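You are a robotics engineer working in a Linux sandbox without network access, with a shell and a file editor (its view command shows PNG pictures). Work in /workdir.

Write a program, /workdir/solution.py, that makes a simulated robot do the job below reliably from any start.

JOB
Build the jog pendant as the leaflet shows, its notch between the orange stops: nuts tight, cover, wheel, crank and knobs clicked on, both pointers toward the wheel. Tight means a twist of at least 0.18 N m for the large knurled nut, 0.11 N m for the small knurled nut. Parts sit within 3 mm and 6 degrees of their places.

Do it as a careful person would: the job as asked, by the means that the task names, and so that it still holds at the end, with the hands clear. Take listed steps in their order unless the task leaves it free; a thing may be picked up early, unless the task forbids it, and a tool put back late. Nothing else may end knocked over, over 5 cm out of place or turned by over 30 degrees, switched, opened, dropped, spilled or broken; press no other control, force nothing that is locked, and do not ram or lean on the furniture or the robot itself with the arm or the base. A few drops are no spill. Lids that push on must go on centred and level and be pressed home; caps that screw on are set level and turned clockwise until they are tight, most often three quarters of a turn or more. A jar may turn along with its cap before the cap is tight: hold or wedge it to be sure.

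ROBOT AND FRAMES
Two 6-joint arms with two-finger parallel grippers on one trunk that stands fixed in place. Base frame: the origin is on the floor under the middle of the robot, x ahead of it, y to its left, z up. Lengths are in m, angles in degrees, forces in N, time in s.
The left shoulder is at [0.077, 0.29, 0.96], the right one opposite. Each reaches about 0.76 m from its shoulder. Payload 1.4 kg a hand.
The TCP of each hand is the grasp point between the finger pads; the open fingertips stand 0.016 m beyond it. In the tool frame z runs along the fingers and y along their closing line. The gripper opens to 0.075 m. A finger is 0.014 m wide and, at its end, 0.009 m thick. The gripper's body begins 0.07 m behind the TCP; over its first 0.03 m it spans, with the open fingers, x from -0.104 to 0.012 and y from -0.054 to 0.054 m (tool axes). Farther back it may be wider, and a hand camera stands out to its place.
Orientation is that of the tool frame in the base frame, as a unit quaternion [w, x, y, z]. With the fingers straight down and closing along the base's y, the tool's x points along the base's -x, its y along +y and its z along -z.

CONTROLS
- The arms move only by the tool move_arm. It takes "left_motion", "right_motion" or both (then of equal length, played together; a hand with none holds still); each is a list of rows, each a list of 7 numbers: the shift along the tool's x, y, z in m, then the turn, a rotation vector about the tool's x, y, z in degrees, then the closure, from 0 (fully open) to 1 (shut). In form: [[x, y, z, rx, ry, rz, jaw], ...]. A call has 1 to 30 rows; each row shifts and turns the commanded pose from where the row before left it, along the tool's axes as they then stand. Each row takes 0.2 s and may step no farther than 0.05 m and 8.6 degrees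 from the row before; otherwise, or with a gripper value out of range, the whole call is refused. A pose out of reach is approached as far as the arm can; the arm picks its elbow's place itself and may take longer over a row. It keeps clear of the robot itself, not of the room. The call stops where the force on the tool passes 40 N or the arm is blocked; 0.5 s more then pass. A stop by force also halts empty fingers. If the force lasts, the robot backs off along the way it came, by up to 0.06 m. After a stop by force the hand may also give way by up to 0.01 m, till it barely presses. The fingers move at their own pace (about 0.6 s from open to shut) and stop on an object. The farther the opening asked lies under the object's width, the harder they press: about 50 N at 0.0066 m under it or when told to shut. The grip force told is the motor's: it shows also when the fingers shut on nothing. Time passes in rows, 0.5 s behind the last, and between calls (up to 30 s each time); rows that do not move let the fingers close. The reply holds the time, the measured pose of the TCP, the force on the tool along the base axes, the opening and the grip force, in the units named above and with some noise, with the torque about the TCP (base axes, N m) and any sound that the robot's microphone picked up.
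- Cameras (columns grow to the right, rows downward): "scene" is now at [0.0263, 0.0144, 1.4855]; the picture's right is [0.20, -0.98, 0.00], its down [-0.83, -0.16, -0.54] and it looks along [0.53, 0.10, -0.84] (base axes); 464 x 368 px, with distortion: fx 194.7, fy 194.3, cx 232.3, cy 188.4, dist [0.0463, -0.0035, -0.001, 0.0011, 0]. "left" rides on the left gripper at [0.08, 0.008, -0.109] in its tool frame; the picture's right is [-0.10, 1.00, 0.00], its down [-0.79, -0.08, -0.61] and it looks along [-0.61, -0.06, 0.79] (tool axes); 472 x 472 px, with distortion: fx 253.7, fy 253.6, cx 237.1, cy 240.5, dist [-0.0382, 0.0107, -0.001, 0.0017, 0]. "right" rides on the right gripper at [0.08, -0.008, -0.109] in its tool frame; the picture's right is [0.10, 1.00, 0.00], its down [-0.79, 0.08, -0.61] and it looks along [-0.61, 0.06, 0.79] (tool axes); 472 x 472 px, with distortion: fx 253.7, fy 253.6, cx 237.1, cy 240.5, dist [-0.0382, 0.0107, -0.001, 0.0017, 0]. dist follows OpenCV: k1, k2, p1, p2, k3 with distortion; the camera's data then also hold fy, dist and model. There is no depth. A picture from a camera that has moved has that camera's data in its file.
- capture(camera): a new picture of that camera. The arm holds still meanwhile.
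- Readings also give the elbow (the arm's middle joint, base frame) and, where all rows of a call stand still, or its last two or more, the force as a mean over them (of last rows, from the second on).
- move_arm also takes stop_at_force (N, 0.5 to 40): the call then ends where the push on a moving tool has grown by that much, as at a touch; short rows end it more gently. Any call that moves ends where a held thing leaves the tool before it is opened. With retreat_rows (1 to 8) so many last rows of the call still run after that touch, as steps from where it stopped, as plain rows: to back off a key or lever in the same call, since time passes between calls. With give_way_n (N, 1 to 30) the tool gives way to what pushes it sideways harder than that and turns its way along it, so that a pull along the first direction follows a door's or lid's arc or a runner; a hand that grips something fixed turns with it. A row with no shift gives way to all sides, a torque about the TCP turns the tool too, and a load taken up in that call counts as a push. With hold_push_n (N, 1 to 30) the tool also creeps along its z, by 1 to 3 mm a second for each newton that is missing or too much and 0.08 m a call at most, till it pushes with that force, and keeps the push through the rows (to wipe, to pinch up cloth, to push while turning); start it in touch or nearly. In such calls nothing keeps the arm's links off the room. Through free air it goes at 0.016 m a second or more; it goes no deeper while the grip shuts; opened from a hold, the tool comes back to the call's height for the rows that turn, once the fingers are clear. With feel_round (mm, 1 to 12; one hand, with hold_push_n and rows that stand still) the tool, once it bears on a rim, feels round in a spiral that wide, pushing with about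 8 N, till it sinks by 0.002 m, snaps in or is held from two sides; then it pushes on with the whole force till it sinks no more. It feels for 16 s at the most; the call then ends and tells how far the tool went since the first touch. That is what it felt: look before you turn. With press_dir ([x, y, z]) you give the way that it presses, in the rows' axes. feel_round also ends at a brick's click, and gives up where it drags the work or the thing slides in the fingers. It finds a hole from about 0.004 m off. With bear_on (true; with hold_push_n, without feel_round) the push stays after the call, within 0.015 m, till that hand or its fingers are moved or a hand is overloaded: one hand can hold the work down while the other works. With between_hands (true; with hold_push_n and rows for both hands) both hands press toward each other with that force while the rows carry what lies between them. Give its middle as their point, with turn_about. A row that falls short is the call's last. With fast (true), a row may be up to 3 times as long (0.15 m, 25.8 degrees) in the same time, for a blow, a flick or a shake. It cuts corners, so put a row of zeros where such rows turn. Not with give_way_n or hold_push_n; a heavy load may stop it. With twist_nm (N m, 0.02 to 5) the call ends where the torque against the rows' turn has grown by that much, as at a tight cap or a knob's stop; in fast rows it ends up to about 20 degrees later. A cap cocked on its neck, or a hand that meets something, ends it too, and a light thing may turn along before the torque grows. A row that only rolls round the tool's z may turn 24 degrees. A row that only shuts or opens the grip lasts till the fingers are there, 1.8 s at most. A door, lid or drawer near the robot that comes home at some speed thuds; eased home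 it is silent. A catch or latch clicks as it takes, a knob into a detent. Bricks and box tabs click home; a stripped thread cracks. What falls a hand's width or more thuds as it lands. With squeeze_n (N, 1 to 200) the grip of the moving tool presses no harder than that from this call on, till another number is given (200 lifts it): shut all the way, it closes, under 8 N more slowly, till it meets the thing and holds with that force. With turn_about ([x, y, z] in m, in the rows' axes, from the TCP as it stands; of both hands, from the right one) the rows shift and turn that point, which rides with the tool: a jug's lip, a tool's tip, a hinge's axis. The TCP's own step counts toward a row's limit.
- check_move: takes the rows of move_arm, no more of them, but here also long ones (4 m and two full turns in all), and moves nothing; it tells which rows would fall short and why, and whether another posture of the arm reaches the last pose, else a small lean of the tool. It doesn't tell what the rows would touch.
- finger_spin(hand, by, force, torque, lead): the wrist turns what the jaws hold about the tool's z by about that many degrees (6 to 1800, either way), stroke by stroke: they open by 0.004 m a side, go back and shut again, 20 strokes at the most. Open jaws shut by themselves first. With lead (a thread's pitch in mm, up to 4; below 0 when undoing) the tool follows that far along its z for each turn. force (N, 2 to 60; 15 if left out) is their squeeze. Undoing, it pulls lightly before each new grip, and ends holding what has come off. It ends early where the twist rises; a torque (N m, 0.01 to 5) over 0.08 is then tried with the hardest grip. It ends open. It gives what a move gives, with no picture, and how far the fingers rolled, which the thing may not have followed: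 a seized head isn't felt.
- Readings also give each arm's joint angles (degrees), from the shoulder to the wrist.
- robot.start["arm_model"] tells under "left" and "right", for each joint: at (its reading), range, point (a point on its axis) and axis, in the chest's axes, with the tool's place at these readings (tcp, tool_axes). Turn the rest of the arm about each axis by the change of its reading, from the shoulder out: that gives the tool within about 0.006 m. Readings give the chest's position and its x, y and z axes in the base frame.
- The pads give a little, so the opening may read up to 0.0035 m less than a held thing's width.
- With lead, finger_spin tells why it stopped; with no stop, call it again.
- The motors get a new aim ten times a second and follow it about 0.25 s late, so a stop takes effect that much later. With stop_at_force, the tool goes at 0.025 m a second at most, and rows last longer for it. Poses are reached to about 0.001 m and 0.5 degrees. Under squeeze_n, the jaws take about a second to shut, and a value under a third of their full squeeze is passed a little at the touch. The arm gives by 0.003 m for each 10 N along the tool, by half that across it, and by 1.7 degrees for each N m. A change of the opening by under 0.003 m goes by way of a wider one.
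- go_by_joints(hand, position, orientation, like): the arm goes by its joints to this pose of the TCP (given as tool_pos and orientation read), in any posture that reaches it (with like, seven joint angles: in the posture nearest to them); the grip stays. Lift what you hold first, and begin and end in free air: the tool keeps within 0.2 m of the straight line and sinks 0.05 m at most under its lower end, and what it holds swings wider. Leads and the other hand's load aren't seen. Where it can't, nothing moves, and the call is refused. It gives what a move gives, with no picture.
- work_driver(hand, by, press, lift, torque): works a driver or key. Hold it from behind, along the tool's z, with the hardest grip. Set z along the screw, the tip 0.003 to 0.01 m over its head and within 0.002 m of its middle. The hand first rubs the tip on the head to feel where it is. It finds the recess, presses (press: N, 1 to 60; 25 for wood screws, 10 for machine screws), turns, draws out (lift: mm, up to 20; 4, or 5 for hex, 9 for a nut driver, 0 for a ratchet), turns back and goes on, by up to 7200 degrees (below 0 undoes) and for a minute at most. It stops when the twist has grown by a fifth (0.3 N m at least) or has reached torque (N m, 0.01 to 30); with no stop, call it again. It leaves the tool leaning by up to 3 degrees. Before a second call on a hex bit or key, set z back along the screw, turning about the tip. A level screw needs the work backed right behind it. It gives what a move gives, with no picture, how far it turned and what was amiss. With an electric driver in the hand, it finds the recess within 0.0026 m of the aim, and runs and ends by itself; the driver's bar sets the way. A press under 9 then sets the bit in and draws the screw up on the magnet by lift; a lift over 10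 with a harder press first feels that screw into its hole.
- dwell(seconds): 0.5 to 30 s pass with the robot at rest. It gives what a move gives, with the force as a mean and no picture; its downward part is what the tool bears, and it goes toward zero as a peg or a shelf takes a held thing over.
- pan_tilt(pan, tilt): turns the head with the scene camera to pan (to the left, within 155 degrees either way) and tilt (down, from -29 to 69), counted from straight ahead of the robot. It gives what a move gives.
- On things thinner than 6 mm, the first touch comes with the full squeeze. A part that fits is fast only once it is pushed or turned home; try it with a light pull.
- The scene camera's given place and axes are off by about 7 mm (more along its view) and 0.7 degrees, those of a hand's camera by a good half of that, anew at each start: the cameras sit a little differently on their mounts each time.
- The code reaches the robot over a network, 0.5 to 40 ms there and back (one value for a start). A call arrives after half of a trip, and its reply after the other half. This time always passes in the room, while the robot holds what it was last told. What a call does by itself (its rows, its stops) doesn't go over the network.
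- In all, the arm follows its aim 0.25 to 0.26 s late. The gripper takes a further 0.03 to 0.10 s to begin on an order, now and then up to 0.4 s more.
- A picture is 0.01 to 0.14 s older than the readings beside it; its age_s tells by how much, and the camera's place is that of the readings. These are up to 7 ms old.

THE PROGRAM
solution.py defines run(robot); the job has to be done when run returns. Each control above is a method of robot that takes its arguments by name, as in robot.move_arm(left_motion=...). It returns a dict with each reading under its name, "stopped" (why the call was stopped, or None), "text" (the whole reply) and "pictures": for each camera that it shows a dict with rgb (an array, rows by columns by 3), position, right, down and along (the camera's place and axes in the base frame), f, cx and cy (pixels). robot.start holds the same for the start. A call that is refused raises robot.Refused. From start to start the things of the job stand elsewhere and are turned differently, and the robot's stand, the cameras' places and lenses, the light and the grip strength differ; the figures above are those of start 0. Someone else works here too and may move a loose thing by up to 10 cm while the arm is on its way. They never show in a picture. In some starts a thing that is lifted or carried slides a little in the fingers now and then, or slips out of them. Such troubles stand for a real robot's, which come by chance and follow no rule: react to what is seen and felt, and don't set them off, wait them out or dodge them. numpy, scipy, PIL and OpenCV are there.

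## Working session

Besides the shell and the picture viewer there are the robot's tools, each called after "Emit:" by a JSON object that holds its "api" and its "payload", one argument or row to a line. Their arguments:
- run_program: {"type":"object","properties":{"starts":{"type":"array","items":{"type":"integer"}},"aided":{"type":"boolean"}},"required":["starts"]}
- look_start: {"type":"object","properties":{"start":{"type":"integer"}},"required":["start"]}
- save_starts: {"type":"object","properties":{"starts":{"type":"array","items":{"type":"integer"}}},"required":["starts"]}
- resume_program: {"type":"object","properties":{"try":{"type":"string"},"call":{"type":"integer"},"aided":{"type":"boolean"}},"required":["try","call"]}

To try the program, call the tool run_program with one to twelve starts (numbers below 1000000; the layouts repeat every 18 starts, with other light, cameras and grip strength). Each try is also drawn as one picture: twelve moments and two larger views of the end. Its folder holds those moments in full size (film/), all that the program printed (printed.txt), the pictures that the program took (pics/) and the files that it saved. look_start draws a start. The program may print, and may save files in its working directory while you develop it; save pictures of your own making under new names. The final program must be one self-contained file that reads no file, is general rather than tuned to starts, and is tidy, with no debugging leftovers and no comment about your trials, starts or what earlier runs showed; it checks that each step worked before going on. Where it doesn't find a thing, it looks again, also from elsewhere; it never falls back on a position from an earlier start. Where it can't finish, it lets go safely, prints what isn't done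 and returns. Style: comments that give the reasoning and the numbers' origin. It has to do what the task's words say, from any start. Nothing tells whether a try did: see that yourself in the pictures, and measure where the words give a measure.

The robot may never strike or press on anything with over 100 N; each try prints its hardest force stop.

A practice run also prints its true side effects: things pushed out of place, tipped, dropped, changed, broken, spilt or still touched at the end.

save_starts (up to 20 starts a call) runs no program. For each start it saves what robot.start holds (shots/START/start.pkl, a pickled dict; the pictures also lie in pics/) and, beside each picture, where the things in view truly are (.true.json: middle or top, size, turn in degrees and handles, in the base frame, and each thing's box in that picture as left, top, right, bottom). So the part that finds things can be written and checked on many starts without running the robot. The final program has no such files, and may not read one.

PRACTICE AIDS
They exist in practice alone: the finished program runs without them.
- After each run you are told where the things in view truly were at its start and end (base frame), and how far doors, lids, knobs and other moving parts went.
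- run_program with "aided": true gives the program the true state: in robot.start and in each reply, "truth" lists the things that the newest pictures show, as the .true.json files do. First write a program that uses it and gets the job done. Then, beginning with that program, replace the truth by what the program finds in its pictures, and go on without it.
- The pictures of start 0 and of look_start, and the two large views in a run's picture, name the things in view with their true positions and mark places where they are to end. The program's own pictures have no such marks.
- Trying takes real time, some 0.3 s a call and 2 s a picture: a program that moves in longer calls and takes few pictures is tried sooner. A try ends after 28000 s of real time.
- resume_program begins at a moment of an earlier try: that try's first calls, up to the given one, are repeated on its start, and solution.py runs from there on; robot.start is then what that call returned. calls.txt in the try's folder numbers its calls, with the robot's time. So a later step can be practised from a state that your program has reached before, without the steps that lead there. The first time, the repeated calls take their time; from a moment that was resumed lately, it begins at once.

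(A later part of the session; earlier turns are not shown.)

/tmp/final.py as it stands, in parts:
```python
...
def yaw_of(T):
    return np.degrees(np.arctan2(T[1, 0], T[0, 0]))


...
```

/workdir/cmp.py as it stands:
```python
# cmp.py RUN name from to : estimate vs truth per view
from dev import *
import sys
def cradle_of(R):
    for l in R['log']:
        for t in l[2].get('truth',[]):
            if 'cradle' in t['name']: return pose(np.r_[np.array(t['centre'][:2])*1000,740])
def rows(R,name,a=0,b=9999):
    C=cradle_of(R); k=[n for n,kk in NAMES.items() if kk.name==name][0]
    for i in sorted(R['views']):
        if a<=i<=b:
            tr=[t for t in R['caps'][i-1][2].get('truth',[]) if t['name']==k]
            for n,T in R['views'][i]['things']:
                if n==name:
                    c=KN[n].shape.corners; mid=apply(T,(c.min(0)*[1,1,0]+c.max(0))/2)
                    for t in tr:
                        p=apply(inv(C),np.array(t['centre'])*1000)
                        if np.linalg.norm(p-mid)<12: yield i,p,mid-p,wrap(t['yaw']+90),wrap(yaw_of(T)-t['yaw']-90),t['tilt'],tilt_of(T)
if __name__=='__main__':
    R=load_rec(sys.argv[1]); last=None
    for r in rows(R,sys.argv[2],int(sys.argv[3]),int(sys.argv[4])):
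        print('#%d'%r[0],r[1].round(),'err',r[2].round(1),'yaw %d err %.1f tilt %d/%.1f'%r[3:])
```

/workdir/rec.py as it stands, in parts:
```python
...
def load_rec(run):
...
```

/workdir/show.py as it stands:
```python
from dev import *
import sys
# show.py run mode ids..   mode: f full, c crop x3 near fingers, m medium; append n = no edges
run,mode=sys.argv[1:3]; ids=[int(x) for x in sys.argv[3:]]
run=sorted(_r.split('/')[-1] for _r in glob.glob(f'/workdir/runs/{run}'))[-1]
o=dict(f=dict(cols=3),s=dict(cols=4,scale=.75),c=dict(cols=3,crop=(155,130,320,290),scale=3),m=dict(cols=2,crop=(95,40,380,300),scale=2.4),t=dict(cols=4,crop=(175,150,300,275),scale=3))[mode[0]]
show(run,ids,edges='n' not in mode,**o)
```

Emit:
{"api": "run_program", "payload": {
  "starts": [18,19,20,21,25,26],
  "aided": true
}}

```text
start 18: the program ran to its end; ended at 2360 s after 1544 calls; force stops 0; side effects: none; picture: runs/035_start18/film.png
truly, at the start (base frame, m): back shell middle [0.497, 0.197, 0.749], turned -94.0 degrees; circuit board middle [0.616, 0.274, 0.749], turned 23.0 degrees; round encoder middle [0.598, 0.035, 0.763], turned -24.0 degrees; rotary switch middle [0.663, 0.052, 0.76], turned -23.0 degrees; rotary switch middle [0.478, 0.364, 0.76], turned -60.0 degrees; cable gland middle [0.423, 0.379, 0.747], turned 69.0 degrees; scale ring middle [0.393, -0.11, 0.745], turned -97.0 degrees; front cover middle [0.448, -0.022, 0.746], turned -87.0 degrees; large knurled nut middle [0.429, -0.113, 0.748], turned 62.0 degrees; hand wheel middle [0.513, -0.101, 0.747], turned -82.0 degrees; crank handle middle [0.587, -0.125, 0.753], turned 152.0 degrees; small knurled nut middle [0.462, -0.16, 0.744], turned -20.0 degrees; small knurled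 nut middle [0.533, -0.179, 0.744], turned -121.0 degrees; selector knob middle [0.561, -0.014, 0.748], turned -85.0 degrees; selector knob middle [0.661, 0.006, 0.748], turned -90.0 degrees; assembly cradle middle [0.45, 0.08, 0.752], turned -90.0 degrees
truly, at the end (base frame, m): back shell middle [0.45, 0.08, 0.763], turned -90.0 degrees; cable gland middle [0.361, 0.08, 0.765], turned -90.0 degrees; scale ring middle [0.496, 0.08, 0.788], turned -2.0 degrees; front cover middle [0.45, 0.08, 0.779], turned -90.0 degrees; large knurled nut middle [0.496, 0.08, 0.795], turned 21.0 degrees; hand wheel middle [0.496, 0.08, 0.807], turned -90.0 degrees; crank handle middle [0.496, 0.065, 0.819], turned 168.0 degrees; small knurled nut middle [0.406, 0.08, 0.789], turned 11.0 degrees; small knurled nut middle [0.44, 0.08, 0.789], turned -91.0 degrees; selector knob middle [0.406, 0.08, 0.801], turned -91.0 degrees; selector knob middle [0.44, 0.08, 0.801], turned -91.0 degrees; board rest middle [0.425, 0.29, 0.748], turned -90.0 degrees; crank block middle [0.38, -0.21, 0.747], turned -90.0 degrees; ring peg middle [0.357, -0.14, 0.748], turned -75.0 degrees; assembly cradle middle [0.45, 0.08, 0.752], turned -90.0 degrees; pendant cord middle [0.589, -0.537, 1.065]
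Mishap: the fingers are not round the knob.
The pendant is built.
real 3073 cpu 341

start 19: the program ran to its end; ended at 2703 s after 1751 calls; force stops 0; side effects: none; picture: runs/035_start19/film.png
truly, at the start (base frame, m): back shell middle [0.447, 0.16, 0.749], turned -92.0 degrees; circuit board middle [0.407, 0.379, 0.749], turned -96.0 degrees; round encoder middle [0.577, 0.355, 0.763], turned 45.0 degrees; rotary switch middle [0.516, 0.251, 0.76], turned -25.0 degrees; rotary switch middle [0.615, 0.25, 0.76], turned 113.0 degrees; cable gland middle [0.586, 0.181, 0.747], turned 9.0 degrees; scale ring middle [0.377, -0.298, 0.75], turned -162.0 degrees; front cover middle [0.419, -0.071, 0.746], turned -89.0 degrees; large knurled nut middle [0.534, -0.072, 0.744], turned 126.0 degrees; hand wheel middle [0.544, -0.162, 0.747], turned -93.0 degrees; crank handle middle [0.438, -0.229, 0.753], turned -153.0 degrees; small knurled nut middle [0.48, -0.251, 0.744], turned -54.0 degrees; small knurled nut middle [0.437, -0.143, 0.744], turned 173.0 degrees; selector knob middle [0.595, -0.041, 0.748], turned -173.0 degrees; selector knob middle [0.485, -0.147, 0.748], turned 54.0 degrees; ring peg middle [0.385, -0.175, 0.748], turned -90.0 degrees
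truly, at the end (base frame, m): back shell middle [0.45, 0.03, 0.763], turned -90.0 degrees; cable gland middle [0.361, 0.031, 0.765], turned -90.0 degrees; scale ring middle [0.496, 0.03, 0.788], turned 76.0 degrees; front cover middle [0.45, 0.03, 0.779], turned -90.0 degrees; large knurled nut middle [0.496, 0.03, 0.795], turned 80.0 degrees; hand wheel middle [0.496, 0.03, 0.807], turned -90.0 degrees; crank handle middle [0.496, 0.015, 0.819], turned -130.0 degrees; small knurled nut middle [0.44, 0.03, 0.789], turned -10.0 degrees; small knurled nut middle [0.406, 0.03, 0.789], turned -147.0 degrees; selector knob middle [0.406, 0.03, 0.801], turned -91.0 degrees; selector knob middle [0.44, 0.03, 0.801], turned -90.0 degrees; crank block middle [0.375, -0.254, 0.747], turned -80.0 degrees; board rest middle [0.425, 0.24, 0.748], turned -90.0 degrees; ring peg middle [0.385, -0.175, 0.748], turned -90.0 degrees; assembly cradle middle [0.45, 0.03, 0.752], turned -90.0 degrees; pendant cord middle [0.589, -0.587, 1.065]
Mishap: the ring does not sit in its place.
Mishap: a part has sprung off.
Mishap: a part has sprung off.
Fitted, but not seen in the right place: wheel.
real 3685 cpu 394

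start 20: the program ran to its end; ended at 2236 s after 1412 calls; force stops 0; side effects: none; picture: runs/035_start20/film.png
truly, at the start (base frame, m): back shell middle [0.465, 0.484, 0.749], turned -85.0 degrees; circuit board middle [0.567, 0.36, 0.749], turned 3.0 degrees; round encoder middle [0.474, 0.24, 0.763], turned 128.0 degrees; rotary switch middle [0.451, 0.411, 0.76], turned 67.0 degrees; rotary switch middle [0.59, 0.097, 0.76], turned -68.0 degrees; cable gland middle [0.299, 0.213, 0.747], turned 88.0 degrees; scale ring middle [0.338, -0.198, 0.754], turned -50.0 degrees; front cover middle [0.383, 0.008, 0.746], turned -90.0 degrees; large knurled nut middle [0.388, -0.108, 0.744], turned -119.0 degrees; hand wheel middle [0.534, -0.089, 0.747], turned -91.0 degrees; crank handle middle [0.274, 0.098, 0.753], turned 39.0 degrees; small knurled nut middle [0.447, -0.112, 0.744], turned -103.0 degrees; small knurled nut middle [0.418, -0.051, 0.744], turned -84.0 degrees; selector knob middle [0.532, 0.062, 0.748], turned -129.0 degrees; selector knob middle [0.589, -0.016, 0.748], turned -77.0 degrees; handwheel pendant middle [0.41, -0.618, 1.022], turned -94.0 degrees
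truly, at the end (base frame, m): back shell middle [0.4, 0.13, 0.763], turned -90.0 degrees; cable gland middle [0.311, 0.13, 0.765], turned -90.0 degrees; scale ring middle [0.446, 0.129, 0.788], turned 170.0 degrees; front cover middle [0.4, 0.13, 0.779], turned -90.0 degrees; hand wheel middle [0.446, 0.13, 0.807], turned -88.0 degrees; crank handle middle [0.447, 0.114, 0.819], turned 71.0 degrees; small knurled nut middle [0.39, 0.13, 0.789], turned -80.0 degrees; small knurled nut middle [0.356, 0.13, 0.789], turned -61.0 degrees; selector knob middle [0.356, 0.13, 0.801], turned -91.0 degrees; selector knob middle [0.39, 0.13, 0.801], turned -89.0 degrees; board rest middle [0.375, 0.34, 0.748], turned -90.0 degrees; crank block middle [0.358, -0.218, 0.747], turned -94.0 degrees; assembly cradle middle [0.4, 0.13, 0.752], turned -90.0 degrees; ring peg middle [0.335, -0.075, 0.748], turned -90.0 degrees; pendant cord middle [0.539, -0.487, 1.065]
The pendant is built.
real 3010 cpu 311

start 21: the program ran to its end; ended at 2319 s after 1480 calls; force stops 0; side effects: none; picture: runs/035_start21/film.png
truly, at the start (base frame, m): back shell middle [0.511, 0.278, 0.749], turned -91.0 degrees; circuit board middle [0.446, 0.39, 0.765], turned -117.0 degrees; round encoder middle [0.667, 0.41, 0.763], turned -123.0 degrees; rotary switch middle [0.441, 0.531, 0.76], turned 92.0 degrees; cable gland middle [0.583, 0.157, 0.747], turned -3.0 degrees; scale ring middle [0.354, -0.17, 0.743], turned 131.0 degrees; front cover middle [0.415, 0.084, 0.746], turned -90.0 degrees; large knurled nut middle [0.461, -0.061, 0.744], turned -79.0 degrees; hand wheel middle [0.533, -0.012, 0.747], turned -117.0 degrees; crank handle middle [0.354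, 0.029, 0.753], turned 39.0 degrees; small knurled nut middle [0.428, -0.111, 0.744], turned -84.0 degrees; small knurled nut middle [0.532, -0.107, 0.744], turned 138.0 degrees; selector knob middle [0.536, 0.084, 0.748], turned -82.0 degrees; selector knob middle [0.577, 0.045, 0.748], turned -94.0 degrees; crank block middle [0.38, -0.11, 0.747], turned -90.0 degrees; ring peg middle [0.385, -0.025, 0.748], turned -90.0 degrees
truly, at the end (base frame, m): back shell middle [0.45, 0.18, 0.763], turned -90.0 degrees; cable gland middle [0.361, 0.18, 0.765], turned -90.0 degrees; scale ring middle [0.496, 0.181, 0.788], turned 172.0 degrees; front cover middle [0.45, 0.18, 0.779], turned -90.0 degrees; hand wheel middle [0.496, 0.18, 0.807], turned -91.0 degrees; crank handle middle [0.496, 0.165, 0.819], turned 24.0 degrees; small knurled nut middle [0.406, 0.18, 0.789], turned -94.0 degrees; small knurled nut middle [0.44, 0.18, 0.789], turned 99.0 degrees; selector knob middle [0.406, 0.18, 0.801], turned -90.0 degrees; selector knob middle [0.44, 0.18, 0.801], turned -90.0 degrees; assembly cradle middle [0.45, 0.18, 0.752], turned -90.0 degrees; handwheel pendant middle [0.46, -0.568, 1.022], turned -94.0 degrees; board rest middle [0.462, 0.409, 0.748], turned -105.0 degrees; crank block middle [0.38, -0.11, 0.747], turned -90.0 degrees; pendant cord middle [0.589, -0.437, 1.065]; ring peg middle [0.385, -0.025, 0.748], turned -90.0 degrees
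truly, parts that move: step knob turns from 0 (shut) to -90 (open) degrees: -0 at the start, -0 to -0 on the way, -0 at the end; axis knob turns from 0 (shut) to -135 (open) degrees: -0 at the start, -0 to -0 on the way, -0 at the end
Mishap: the right arm was stopped: out of reach.
The pendant is built.
real 3005 cpu 333

start 25: the program ran to its end; ended at 2139 s after 1329 calls; force stops 0; side effects: none; picture: runs/035_start25/film.png
truly, at the start (base frame, m): back shell middle [0.367, 0.218, 0.749], turned -93.0 degrees; circuit board middle [0.426, 0.316, 0.765], turned -87.0 degrees; round encoder middle [0.536, 0.244, 0.763], turned -47.0 degrees; rotary switch middle [0.543, 0.172, 0.76], turned 175.0 degrees; rotary switch middle [0.529, 0.429, 0.76], turned 168.0 degrees; cable gland middle [0.415, 0.397, 0.747], turned 58.0 degrees; scale ring middle [0.442, -0.123, 0.754], turned -40.0 degrees; front cover middle [0.398, -0.031, 0.746], turned -86.0 degrees; large knurled nut middle [0.427, -0.115, 0.744], turned -103.0 degrees; hand wheel middle [0.488, -0.112, 0.747], turned -97.0 degrees; crank handle middle [0.605, -0.135, 0.753], turned 46.0 degrees; small knurled nut middle [0.396, -0.223, 0.744], turned -81.0 degrees; small knurled nut middle [0.448, -0.206, 0.744], turned 98.0 degrees; selector knob middle [0.564, 0.024, 0.748], turned -80.0 degrees; selector knob middle [0.56, -0.045, 0.748], turned -92.0 degrees; crank block middle [0.33, -0.21, 0.747], turned -90.0 degrees
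truly, at the end (base frame, m): back shell middle [0.4, 0.08, 0.763], turned -90.0 degrees; cable gland middle [0.311, 0.08, 0.765], turned -90.0 degrees; scale ring middle [0.445, 0.08, 0.788], turned 11.0 degrees; front cover middle [0.4, 0.08, 0.779], turned -90.0 degrees; large knurled nut middle [0.446, 0.08, 0.795], turned -133.0 degrees; hand wheel middle [0.446, 0.08, 0.807], turned -89.0 degrees; crank handle middle [0.446, 0.065, 0.819], turned 76.0 degrees; small knurled nut middle [0.39, 0.08, 0.789], turned -46.0 degrees; small knurled nut middle [0.356, 0.08, 0.789], turned -150.0 degrees; selector knob middle [0.356, 0.08, 0.801], turned -90.0 degrees; selector knob middle [0.39, 0.08, 0.801], turned -90.0 degrees; crank block middle [0.33, -0.21, 0.747], turned -90.0 degrees; board rest middle [0.425, 0.316, 0.748], turned -87.0 degrees; ring peg middle [0.335, -0.125, 0.748], turned -90.0 degrees; assembly cradle middle [0.4, 0.08, 0.752], turned -90.0 degrees; pendant cord middle [0.539, -0.537, 1.065]
Mishap: the cable gland is no longer where it was.
The pendant is built.
real 2801 cpu 313

start 26: the program ran to its end; ended at 2607 s after 1680 calls; force stops 0; side effects: none; picture: runs/035_start26/film.png
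truly, at the start (base frame, m): back shell middle [0.424, 0.192, 0.749], turned -89.0 degrees; circuit board middle [0.409, 0.423, 0.757], turned 80.0 degrees; round encoder middle [0.565, 0.028, 0.763], turned -128.0 degrees; rotary switch middle [0.638, 0.302, 0.76], turned 48.0 degrees; rotary switch middle [0.302, 0.38, 0.76], turned -164.0 degrees; scale ring middle [0.458, -0.226, 0.749], turned 161.0 degrees; front cover middle [0.361, -0.044, 0.746], turned -90.0 degrees; large knurled nut middle [0.399, -0.129, 0.744], turned -58.0 degrees; hand wheel middle [0.552, -0.149, 0.747], turned 112.0 degrees; crank handle middle [0.447, -0.14, 0.753], turned 41.0 degrees; small knurled nut middle [0.383, -0.232, 0.744], turned -28.0 degrees; small knurled nut middle [0.44, -0.215, 0.744], turned -158.0 degrees; selector knob middle [0.495, -0.021, 0.748], turned -97.0 degrees; selector knob middle [0.488, -0.13, 0.748], turned -67.0 degrees; crank block middle [0.33, -0.21, 0.747], turned -90.0 degrees; ring peg middle [0.335, -0.125, 0.748], turned -90.0 degrees
truly, at the end (base frame, m): back shell middle [0.4, 0.08, 0.763], turned -90.0 degrees; cable gland middle [0.311, 0.08, 0.765], turned -90.0 degrees; scale ring middle [0.445, 0.08, 0.788], turned -94.0 degrees; front cover middle [0.4, 0.08, 0.779], turned -90.0 degrees; hand wheel middle [0.446, 0.08, 0.807], turned -90.0 degrees; crank handle middle [0.446, 0.065, 0.819], turned 71.0 degrees; small knurled nut middle [0.39, 0.08, 0.789], turned 8.0 degrees; small knurled nut middle [0.356, 0.08, 0.789], turned -57.0 degrees; selector knob middle [0.356, 0.08, 0.801], turned -93.0 degrees; selector knob middle [0.39, 0.08, 0.801], turned -90.0 degrees; board rest middle [0.375, 0.29, 0.748], turned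 -90.0 degrees; crank block middle [0.33, -0.21, 0.747], turned -90.0 degrees; ring peg middle [0.335, -0.125, 0.748], turned -90.0 degrees; assembly cradle middle [0.4, 0.08, 0.752], turned -90.0 degrees; pendant cord middle [0.539, -0.537, 1.065]
Mishap: the back shell is no longer where it was.
Mishap: the right arm was stopped: stopped in row 1 (right hand): the held thing left the tool; the commanded pose is now the measured one.
Mishap: the fingers are not round the scale ring.
Mishap: the fingers did not get the scale ring properly.
The pendant is built.
real 3287 cpu 387
```

```bash
cd /workdir; python3 q41.py $(ls runs | grep -E '^035'); for r in runs/035*; do echo == $r; grep -n "TROUBLE" $r/log.txt | cut -c1-150; done; tail -32 runs/035_start19/log.txt | grep -v "look " | cut -c1-170
```

```text
035_start18 S1080 S1080 | S1079 S1079 | S1084 1098(0.39/18) 1104(0.62/6) 1105(0.52/5)
035_start19 S1085 S1088 | S1080 POP S1080 | S1085 POP 1095(0.30/7) S1095 1108(0.36/16) S1109 1109(0.38/16) 1111(0.47/16) 1127(0.60/12)
035_start20 S1073 S1073 | S1072 S1072 | S1084 1100(0.52/11) 1106(0.48/10) 1106(0.48/6)
035_start21 S1074 S1074 | S1072 S1074 | S1105 1132(0.45/18) 1133(0.42/15) 1134(0.47/16)
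035_start25 S1071 S1073 | S1073 S1074 | S1085 1106(0.52/14) 1106(0.60/7) 1107(0.51/10)
035_start26 S1080 S1080 | S1076 S1076 | S1086 1103(0.46/17) 1104(0.39/15) 1106(0.45/15)
== runs/035_start18
1817:1384 2131s TROUBLE the fingers are not round the knob
== runs/035_start19
903: 631  910s TROUBLE the ring does not sit in its place
1345:1006 1554s TROUBLE a part has sprung off
1583:1220 1925s TROUBLE a part has sprung off
== runs/035_start20
== runs/035_start21
37:  51   67s TROUBLE the right arm was stopped: out of reach
== runs/035_start25
481: 318  484s TROUBLE the cable gland is no longer where it was
== runs/035_start26
116:  77  138s TROUBLE the back shell is no longer where it was
558: 408  617s TROUBLE the right arm was stopped: stopped in row 1 (right hand): the held thing left the tool; the commanded pose is now the measured 
1032: 742 1120s TROUBLE the fingers are not round the scale ring
1067: 777 1178s TROUBLE the fingers did not get the scale ring properly
1730 2662s hold 0.40 0.36 [0.2 -0.0 0.3 -0.1 1.7 -0.0] open 10.50 #561
1730 2662s offset False [46.0 -16.7 65.9]
1730 2662s landed crank 18 [-2.2 -4.4 0.6 -0.3 0.3 0.3] -0.50 aim [0.6 2.7] home 0.47 stand 0.92
1741 2681s refit crank 0.53 [46.2 -15.5 66.1] q=0.53 n=119 #563
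1741 2681s seated crank 0.53 [0.2 1.2 0.2 -1.1 -0.2 -0.0] [46.2 -15.5 66.1] [False, False] #563
1741 2681s CHECKPOINT crank on
1741 2681s DONE crank 7 2 cover [0 0 39] 0 0 d nut [46 0 55] 170 0 wheel [46 0 67] 0 0 andle [46 -15 79] -40 0 d nut [-10 0 49] 80 0 d nut [-44 0 49] -57 0  knob [-44 0 6
1748 2696s refit front cover 0.54 [-0.1 -0.3 32.5] q=0.54 n=676 #566
1748 2696s seated front cover 0.54 [1.0 -0.3 0.1 -4.6 -1.0 0.1] [-0.1 -0.3 32.5] [False, True, True] #566
1748 2696s refit hand wheel 0.46 [44.7 -0.3 61.1] q=0.25 n=549 #566
1748 2696s trued hand wheel []
1748 2696s seated hand wheel 0.25 [0.0 0.3 0.9 -3.2 -0.4 -2.4] [44.7 -0.3 61.1] [False, True, True] #566
1748 2696s refit knob 0.63 [-46.5 -0.7 56.4] q=0.58 n=346 #566
1748 2696s trued knob [-2.9 -2.6 -1.4]
1748 2696s seated knob 0.58 [-1.2 -0.9 2.0 -2.6 3.3 -1.9] [-46.5 -0.7 56.4] [False, True, True] #566
1748 2696s refit knob 0.61 [-12.8 -0.5 57.7] q=0.54 n=347 #566
1748 2696s trued knob [-3.9 -2.7 -1.7]
1748 2696s seated knob 0.54 [-1.5 -1.2 3.4 -2.5 1.9 -1.3] [-12.8 -0.5 57.7] [False, True, True] #566
1748 2696s refit crank 0.53 [44.4 -14.9 68.4] q=0.51 n=149 #566
1748 2696s seated crank 0.51 [-0.0 0.3 1.6 -0.2 -1.9 -0.0] [44.4 -14.9 68.4] [False, True, True] #566
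```

View /workdir/runs/035_start19/film.png

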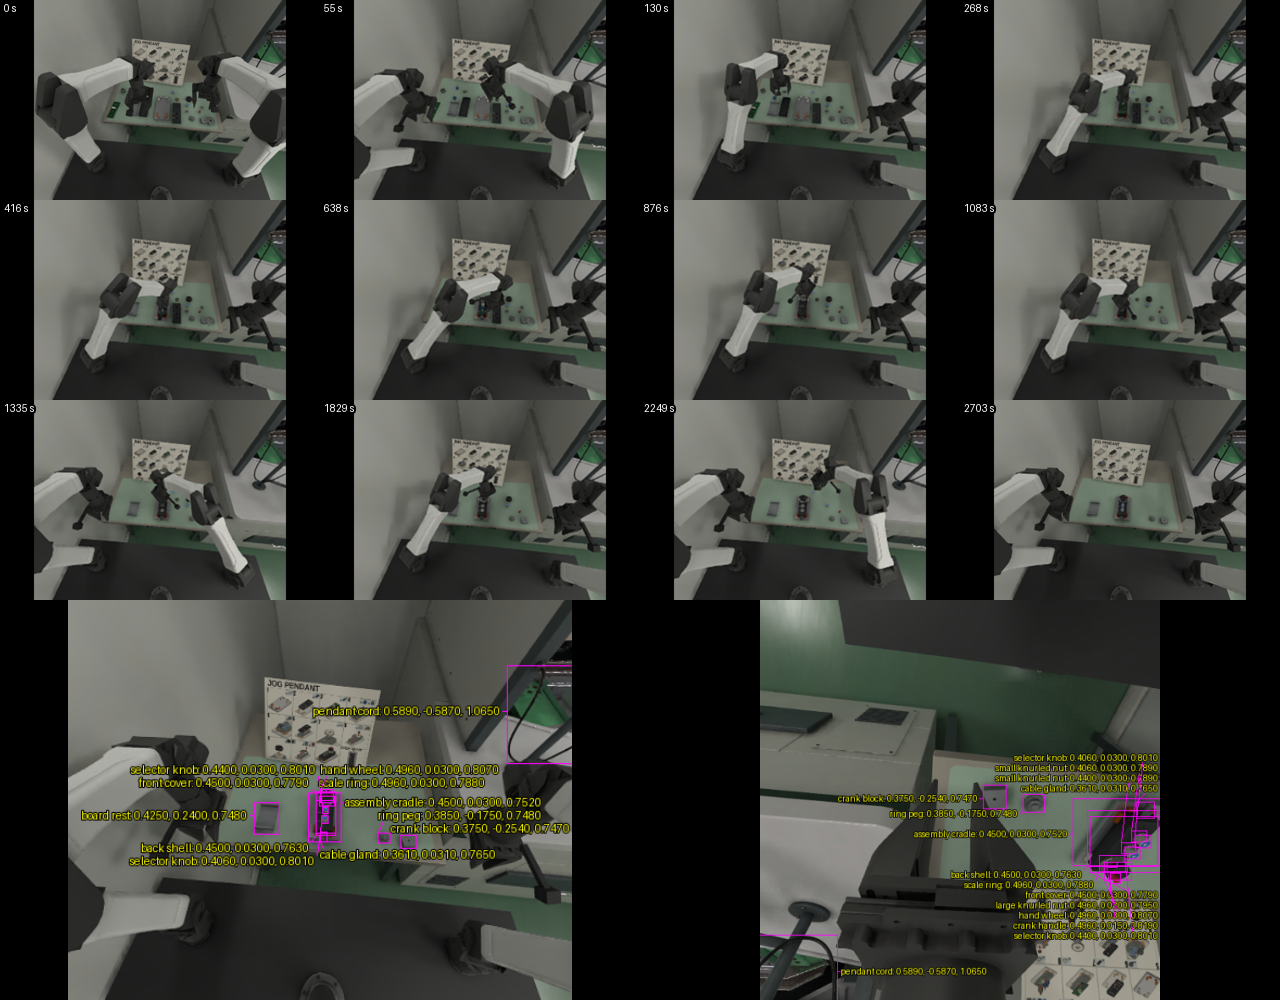

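```bash
cd /workdir; for r in runs/035* runs/034* runs/033*; do echo -n "${r:5} "; grep " landed " $r/log.txt | awk '{n=$4; if ($5 !~ /^[0-9]+$/) n=$4"_"$5; c[n]++} END {for (k in c) if (c[k]>3) printf "%s:%d ",k,c[k]; print ""}'; done; grep "landed crank\|errand crank\|pressed" runs/035_start19/log.txt | tail -24 | cut -c1-150
```

```text
035_start18 gland:8 near_nut:9 
035_start19 gland:6 crank:18 
035_start20 gland:14 
035_start21 near_nut:4 
035_start25 
035_start26 gland:9 large_nut:5 
034_start1 gland:10 board:4 cover:4 
034_start11 near_nut:5 
034_start12 large_nut:5 
034_start3 wheel:4 
034_start7 gland:6 
034_start8 near_nut:101 cover:4 
033_start0 far_nut:5 
033_start10 gland:13 
033_start11 
033_start16 gland:9 
033_start2 gland:8 far_nut:9 
033_start9 gland:9 far_nut:6 
 341  494s pressed 5 10.80
 410  584s pressed 6 10.90
 440  623s pressed 5 10.40
 518  725s pressed 7 12.30
1579 2436s pressed 1 2.40
1591 2454s errand crank right 0.73 yaw 15.03 lean 20.00 open 26
1621 2494s landed crank 1 [-1.6 -1.3 -6.3 -0.2 -0.1 -0.0] 5.50 aim [-0.0 -0.0] home 0.00 stand 6.94
1626 2504s landed crank 2 [-1.6 -1.4 -5.9 -0.2 0.0 -0.0] 5.10 aim [0.1 0.0] home 0.00 stand 6.92
1631 2513s landed crank 3 [1.4 0.9 -7.2 -0.0 -0.3 -0.0] 3.40 aim [0.1 0.0] home 0.00 stand 8.04
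1636 2522s landed crank 4 [0.2 1.4 -6.6 -0.1 0.3 -0.0] 4.60 aim [0.3 0.1] home 0.00 stand 7.52
1643 2532s landed crank 5 [-4.0 -1.3 -6.2 -0.5 1.0 0.0] 5.30 aim [0.3 0.2] home 0.00 stand 7.14
1648 2543s landed crank 6 [-2.1 -1.9 -6.2 -0.3 0.5 -0.2] 3.70 aim [0.4 0.2] home 0.00 stand 7.25
1653 2552s landed crank 7 [-2.4 0.2 -6.4 -0.1 0.2 0.0] 4.50 aim [0.4 0.2] home 0.00 stand 7.43
1658 2562s landed crank 8 [-0.6 0.4 -6.4 -0.0 0.1 -0.1] 3.10 aim [0.3 0.3] home 0.00 stand 7.51
1671 2578s landed crank 9 [-1.3 -1.6 -6.5 -0.5 0.6 0.0] 5.30 aim [-0.0 0.7] home 0.00 stand 7.57
1676 2587s landed crank 10 [-2.5 -2.1 -6.4 -0.6 0.8 0.2] 5.10 aim [-0.2 0.6] home 0.00 stand 7.48
1681 2595s landed crank 11 [0.3 -0.7 -6.2 0.1 -0.7 -0.0] 5.90 aim [-0.2 0.6] home 0.00 stand 7.32
1686 2603s landed crank 12 [0.7 1.2 -5.9 0.1 -0.5 0.1] 5.20 aim [0.4 0.2] home 0.00 stand 7.11
1703 2622s landed crank 13 [-2.7 -2.3 -5.7 -0.6 1.0 -0.1] 5.60 aim [0.7 0.2] home 0.00 stand 6.94
1708 2630s landed crank 14 [-1.0 0.2 -5.6 -0.1 0.2 -0.0] 4.70 aim [0.7 0.2] home 0.00 stand 6.99
1713 2638s landed crank 15 [-0.2 0.1 -5.1 0.1 0.1 -0.1] 6.30 aim [-0.3 1.5] home 0.00 stand 6.52
1718 2646s landed crank 16 [-0.7 -0.4 -5.2 0.2 0.0 0.0] 6.80 aim [-0.1 1.9] home 0.00 stand 6.72
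1725 2653s landed crank 17 [0.2 -1.7 -6.1 -0.2 0.1 0.2] 4.50 aim [-0.1 2.1] home 0.00 stand 7.60
1730 2662s landed crank 18 [-2.2 -4.4 0.6 -0.3 0.3 0.3] -0.50 aim [0.6 2.7] home 0.47 stand 0.92
```

```bash
cd /workdir; f(){ awk -v a=$2 -v b=$3 '$1>=a && $1<=b' runs/$1/log.txt | grep -v -E 'look |offset|candidate' | cut -c1-150; echo; }; f 035_start19 605 631 | tail -14; f 035_start18 1360 1384 | tail -14; f 035_start26 725 777 | grep -v descend | tail -32
```

```text
 606  876s   descend 26 [-0.5 -0.7 1.3 0.1 -0.2 0.2]
 609  880s hold 0.53 0.49 [-0.1 0.0 -0.5 0.5 -0.7 -0.2] open 51.70 #230
 611  882s hold 0.57 0.55 [-0.1 -0.1 -0.5 0.5 -0.5 -0.2] open 51.70 #231
 613  883s hold 0.62 0.54 [-0.2 -0.2 -0.5 0.2 -0.2 -0.1] open 51.70 #232
 613  883s landed ring 1 [-3.0 -0.3 -0.2 0.5 0.3 0.1] 3.00 aim [0.0 0.0] home 0.67 stand 0.39
 618  891s hold 0.57 0.55 [0.2 0.1 0.1 0.3 -0.1 -0.1] open 51.70 #233
 620  893s hold 0.59 0.59 [0.1 0.0 -0.1 0.2 -0.1 -0.1] open 51.70 #234
 620  893s landed ring 2 [-3.0 -0.5 -1.0 0.5 0.3 0.3] 1.50 aim [0.8 -0.2] home 0.79 stand 0.99
 627  904s refit scale ring 0.61 [47.1 1.5 46.6] q=0.60 n=292 #236
 627  904s seated scale ring 0.60 [2.3 2.4 1.3 -0.4 0.2 0.0] [47.1 1.5 46.6] [False, True] #236
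 631  910s refit scale ring 0.60 [46.7 1.2 47.3] q=0.60 n=291 #238
 631  910s seated scale ring 0.60 [1.8 2.1 2.0 0.6 2.9 0.0] [46.7 1.2 47.3] [True, True] #238
 631  910s TROUBLE the ring does not sit in its place

1372 2121s   descend 16.82 [1.0 -0.7 2.7 -0.0 -0.1 2.8]
1374 2123s refit knob 0.55 [207.9 -74.5 1.9] q=0.38 n=104 #452
1374 2123s   descend 16.82 [1.5 -3.1 1.4 -0.1 0.0 2.9]
1376 2124s refit knob 0.51 [209.7 -74.8 2.9] q=0.22 n=104 #453
1376 2124s   descend 16.82 [3.3 -2.6 2.3 0.0 -0.1 1.1]
1378 2126s refit knob 0.59 [209.7 -75.6 1.9] q=0.43 n=106 #454
1378 2126s   descend 16.82 [1.4 -2.2 -1.4 0.2 0.1 -0.2]
1380 2128s refit knob 0.56 [210.1 -76.2 1.6] q=0.43 n=108 #455
1380 2128s   descend 16.82 [0.2 -1.2 -2.2 0.0 0.2 -0.3]
1382 2130s refit knob 0.56 [206.5 -76.1 2.1] q=0.26 n=99 #456
1384 2131s refit knob 0.60 [206.2 -76.1 3.4] q=0.28 n=98 #457
1384 2131s down [-3.9 -2.3 -1.3 -0.3 1.2 -2.0] tips 7.92 -0.10
1384 2131s TROUBLE the fingers are not round the knob

 726 1104s refit scale ring 0.52 [58.2 -306.9 6.4] q=0.52 n=164 #277
 728 1106s refit scale ring 0.53 [58.6 -307.8 6.9] q=0.53 n=163 #278
 730 1109s refit scale ring 0.54 [57.6 -307.9 5.6] q=0.54 n=163 #279
 732 1111s refit scale ring 0.53 [57.6 -308.0 5.6] q=0.53 n=161 #280
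 734 1113s refit scale ring 0.55 [57.7 -307.3 5.2] q=0.55 n=162 #281
 736 1115s refit scale ring 0.56 [57.5 -307.4 5.5] q=0.56 n=162 #282
 738 1117s refit scale ring 0.55 [58.3 -307.6 6.0] q=0.55 n=162 #283
 740 1118s refit scale ring 0.54 [58.2 -307.2 7.5] q=0.54 n=162 #284
 742 1120s refit scale ring 0.54 [58.3 -307.2 7.4] q=0.54 n=162 #285
 742 1120s down [-5.5 -0.5 1.7 -1.1 3.1 0.4] tips 5.38 -1.20
 742 1120s TROUBLE the fingers are not round the scale ring
 754 1138s inspect scale ring 0.49 [1.4 0.9 -0.8 2.1 -1.0 -0.6] tilt 14.46 [60.2 -306.6 9.0] #287
 754 1138s direct 4.44
 754 1138s errand ring right 4.44 yaw 79.06 lean 20.00 open 68.80
 759 1160s refit scale ring 0.57 [56.2 -309.0 6.0] q=0.57 n=162 #289
 761 1162s refit scale ring 0.57 [56.6 -308.5 7.5] q=0.57 n=161 #290
 763 1164s refit scale ring 0.58 [55.9 -308.6 5.7] q=0.58 n=162 #291
 765 1166s refit scale ring 0.59 [55.9 -306.7 6.3] q=0.59 n=164 #292
 767 1168s refit scale ring 0.58 [55.6 -306.8 5.9] q=0.58 n=161 #293
 769 1169s refit scale ring 0.56 [55.9 -306.5 6.4] q=0.56 n=160 #294
 771 1171s refit scale ring 0.58 [55.3 -307.1 5.8] q=0.58 n=161 #295
 773 1174s refit scale ring 0.60 [55.4 -307.1 5.7] q=0.60 n=160 #296
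 775 1175s refit scale ring 0.61 [56.0 -307.1 6.7] q=0.61 n=158 #297
 775 1175s down [1.5 -0.5 0.0 0.0 1.5 -0.1] tips 8.61 -0.30
 776 1177s grip 0.10 54.80
 777 1178s TROUBLE the fingers did not get the scale ring properly
```

```bash
cd /workdir; cat > q44.py <<'E'
from cmp import *
np.set_printoptions(precision=1,suppress=True,linewidth=200)
for run in sys.argv[1:]:
    R=load_rec(run); C=cradle_of(R)
    for cp in ('cover on','wheel on'):
        st=R['check'].get(cp)
        if not st: continue
        P={k:st['things'][i]['T'] for k,i in st['seated'].items()}
        print(run,cp[:5],*[f"{k[:6]}{P[k][:2,3]-o}" for k,o in (('shell',0),('cover',0),('near switch',(-44,0)),('far switch',(-10,0)),('encoder',(46,0)),('wheel',(46,0))) if k in P],'yaw %.1f %.1f'%(yaw_of(P['shell']),yaw_of(P['cover'])))
E
python3 q44.py $(ls runs | grep -E '^03[345]') 2>&1 | grep -v start11.*Trace; for r in runs/035*; do echo -n "$r "; grep -c "offset False" $r/log.txt | tr '\n' ' '; grep -c "offset True" $r/log.txt; done; python3 show.py 035_start19 f 540 550 561 236 564 566
```

```text
033_start0 cover shell[-0.1 -0.5] cover[-0.1 -0.3] near s[ 0.1 -0.3] far sw[-0.1 -0.1] encode[ 0.1 -0.9] yaw -0.2 0.5
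033_start0 wheel shell[-0.1 -0.4] cover[-0.1 -0.2] near s[0.1 0.5] far sw[-0.1  0.2] encode[ 0.1 -1.6] wheel[ 0.1 -0.9] yaw -1.1 -0.5
033_start10 cover shell[ 0.3 -0. ] cover[ 0.4 -0.1] near s[0.1 0.4] far sw[0.3 0.4] encode[ 0.8 -0.8] yaw -0.2 -0.3
033_start10 wheel shell[ 0.3 -0.1] cover[ 0.4 -0.2] near s[0.1 0.8] far sw[0.3 0.4] encode[ 0.8 -1.4] wheel[ 0.5 -1. ] yaw -0.9 -1.0
033_start16 cover shell[-0.  -0.4] cover[-0.  -0.5] near s[-0.7 -0.7] far sw[-0.4 -0.6] encode[ 0.3 -1.4] yaw -0.3 -0.6
033_start16 wheel shell[-0.1  0.4] cover[-0.1  0.3] near s[-0.8  0.2] far sw[-0.5  0.2] encode[ 0.2 -0.6] wheel[-0.3 -0.6] yaw -0.4 -0.6
033_start2 cover shell[-0.7 -0.2] cover[-0.5 -0.5] near s[-0.5 -0.8] far sw[-0.5 -0.9] encode[-0.  -0.5] yaw 0.3 0.3
033_start2 wheel shell[-0.4  0.3] cover[-0.2  0.1] near s[-0.2 -0.6] far sw[-0.2 -0.4] encode[0.3 0.4] wheel[0.  0.5] yaw 0.7 0.7
033_start9 cover shell[-0.4  0.1] cover[-0.3  0.3] near s[-0.6  0. ] far sw[-0.8  0.5] encode[-0.   0.2] yaw -0.1 0.2
033_start9 wheel shell[ 0.1 -0.2] cover[0.3 0. ] near s[-0.1  0. ] far sw[-0.3  0.3] encode[ 0.5 -0.4] wheel[ 0.  -0.2] yaw -0.5 -0.2
034_start1 cover shell[ 0.  -0.5] cover[-0.  -0.3] near s[0.2 0. ] far sw[ 0.3 -0.2] encode[ 0.7 -0.5] yaw -0.0 -0.5
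034_start1 wheel shell[0. 0.] cover[-0.1  0.2] near s[0.2 1.3] far sw[0.3 0.5] encode[ 0.7 -0.8] wheel[ 0.3 -0.8] yaw -1.0 -1.5
034_start11 cover shell[ 0.4 -0.4] cover[ 0.6 -0.3] near s[0.2 0.1] far sw[ 0.1 -0.4] encode[ 0.9 -1.2] yaw -0.1 -0.5
034_start11 wheel shell[ 0. -0.] cover[0.3 0.1] near s[-0.2  0.5] far sw[-0.3 -0. ] encode[ 0.5 -0.9] wheel[ 0.2 -0.8] yaw -0.2 -0.6
034_start12 cover shell[-0.5 -0.1] cover[-0.3  0.1] near s[-0.1 -0.1] far sw[-0.2 -0.1] encode[ 0.6 -0.1] yaw 0.2 0.0
034_start12 wheel shell[-0.3  0.1] cover[-0.2  0.2] near s[-0.   0.6] far sw[-0.1  0.1] encode[ 0.7 -0.4] wheel[ 0.3 -0.3] yaw -0.5 -0.6
034_start3 cover shell[0.3 0.3] cover[0.2 0.5] near s[0.5 0.2] far sw[0.5 0.8] encode[0.9 0.2] yaw 0.1 -0.0
034_start3 wheel shell[ 0.2 -0. ] cover[0.1 0.2] near s[0.4 0.9] far sw[0.4 0.8] encode[ 0.7 -1.2] wheel[ 0.6 -0.9] yaw -1.2 -1.4
034_start7 cover shell[ 0.4 -0.3] cover[ 0.3 -0.2] near s[ 0.1 -0.4] far sw[ 0.3 -0.3] encode[ 0.4 -0.4] yaw -0.1 0.1
034_start7 wheel shell[ 0.1 -0.1] cover[0.1 0. ] near s[-0.2  1.6] far sw[0.1 0.3] encode[ 0. -2.] wheel[ 0.2 -2. ] yaw -2.3 -2.2
034_start8 cover shell[-0.2 -0.2] cover[ 0.2 -0.1] near s[ 0.1 -0.2] far sw[ 0.1 -0.3] encode[ 0.5 -0.3] yaw -0.2 -0.1
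035_start18 cover shell[-0.2 -0.7] cover[ 0.2 -0.4] near s[-0.1 -0.7] far sw[-0.  -0.5] encode[ 0.7 -1.2] yaw -0.2 -0.1
035_start18 wheel shell[-0.1 -0.4] cover[ 0.3 -0.1] near s[0.1 0.1] far sw[ 0.1 -0.1] encode[ 0.8 -1.3] wheel[ 0.4 -0.7] yaw -0.7 -0.7
035_start19 cover shell[-1.3 -0.6] cover[0.  0.7] near s[-1.4 -0.7] far sw[-1.6 -0.3] encode[-1.4 -0.7] yaw 0.1 0.6
035_start19 wheel shell[-1.6  0.4] cover[-0.3  1.6] near s[-1.7  0.1] far sw[-1.9  0.6] encode[-1.8  0.3] wheel[-0.1 -1.1] yaw 0.2 0.7
035_start20 cover shell[ 0.1 -0.2] cover[ 0.3 -0.4] near s[ 0.1 -0.4] far sw[ 0.1 -0.4] encode[ 0.8 -1.2] yaw -0.3 -0.4
035_start20 wheel shell[-0.3  0. ] cover[-0.1 -0.1] near s[-0.3 -0.1] far sw[-0.3 -0.1] encode[ 0.4 -1. ] wheel[ 0.1 -0.7] yaw -0.3 -0.4
035_start21 cover shell[0.2 0. ] cover[0.2 0.3] near s[0.  0.6] far sw[0.1 0.3] encode[ 0.7 -0.1] yaw 0.1 -0.0
035_start21 wheel shell[-0.4  0.2] cover[-0.3  0.4] near s[-0.5  0.9] far sw[-0.5  0.5] encode[ 0.2 -0.1] wheel[-0.3 -0. ] yaw -0.1 -0.2
035_start25 cover shell[-0.1 -0.2] cover[ 0.5 -1. ] near s[ 0.5 -0.8] far sw[ 0.1 -0.7] encode[ 0.8 -0.8] yaw -0.0 -0.2
035_start25 wheel shell[-0.6  0.4] cover[ 0.  -0.4] near s[0. 0.] far sw[-0.4 -0. ] encode[ 0.3 -0.4] wheel[ 0.2 -0.7] yaw -0.3 -0.4
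035_start26 cover shell[-0.2 -0.3] cover[ 0.2 -0.1] near s[-0.1 -0.4] far sw[ 0.2 -0.6] encode[ 0.7 -1. ] yaw 0.2 0.1
035_start26 wheel shell[-0.6  0.5] cover[-0.2  0.6] near s[-0.5  0.3] far sw[-0.2  0.2] encode[ 0.3 -0.2] wheel[0.1 0.4] yaw 0.2 0.1
runs/035_start18 1 137
runs/035_start19 52 119
runs/035_start20 1 125
runs/035_start21 0 111
runs/035_start25 3 98
runs/035_start26 0 133
```

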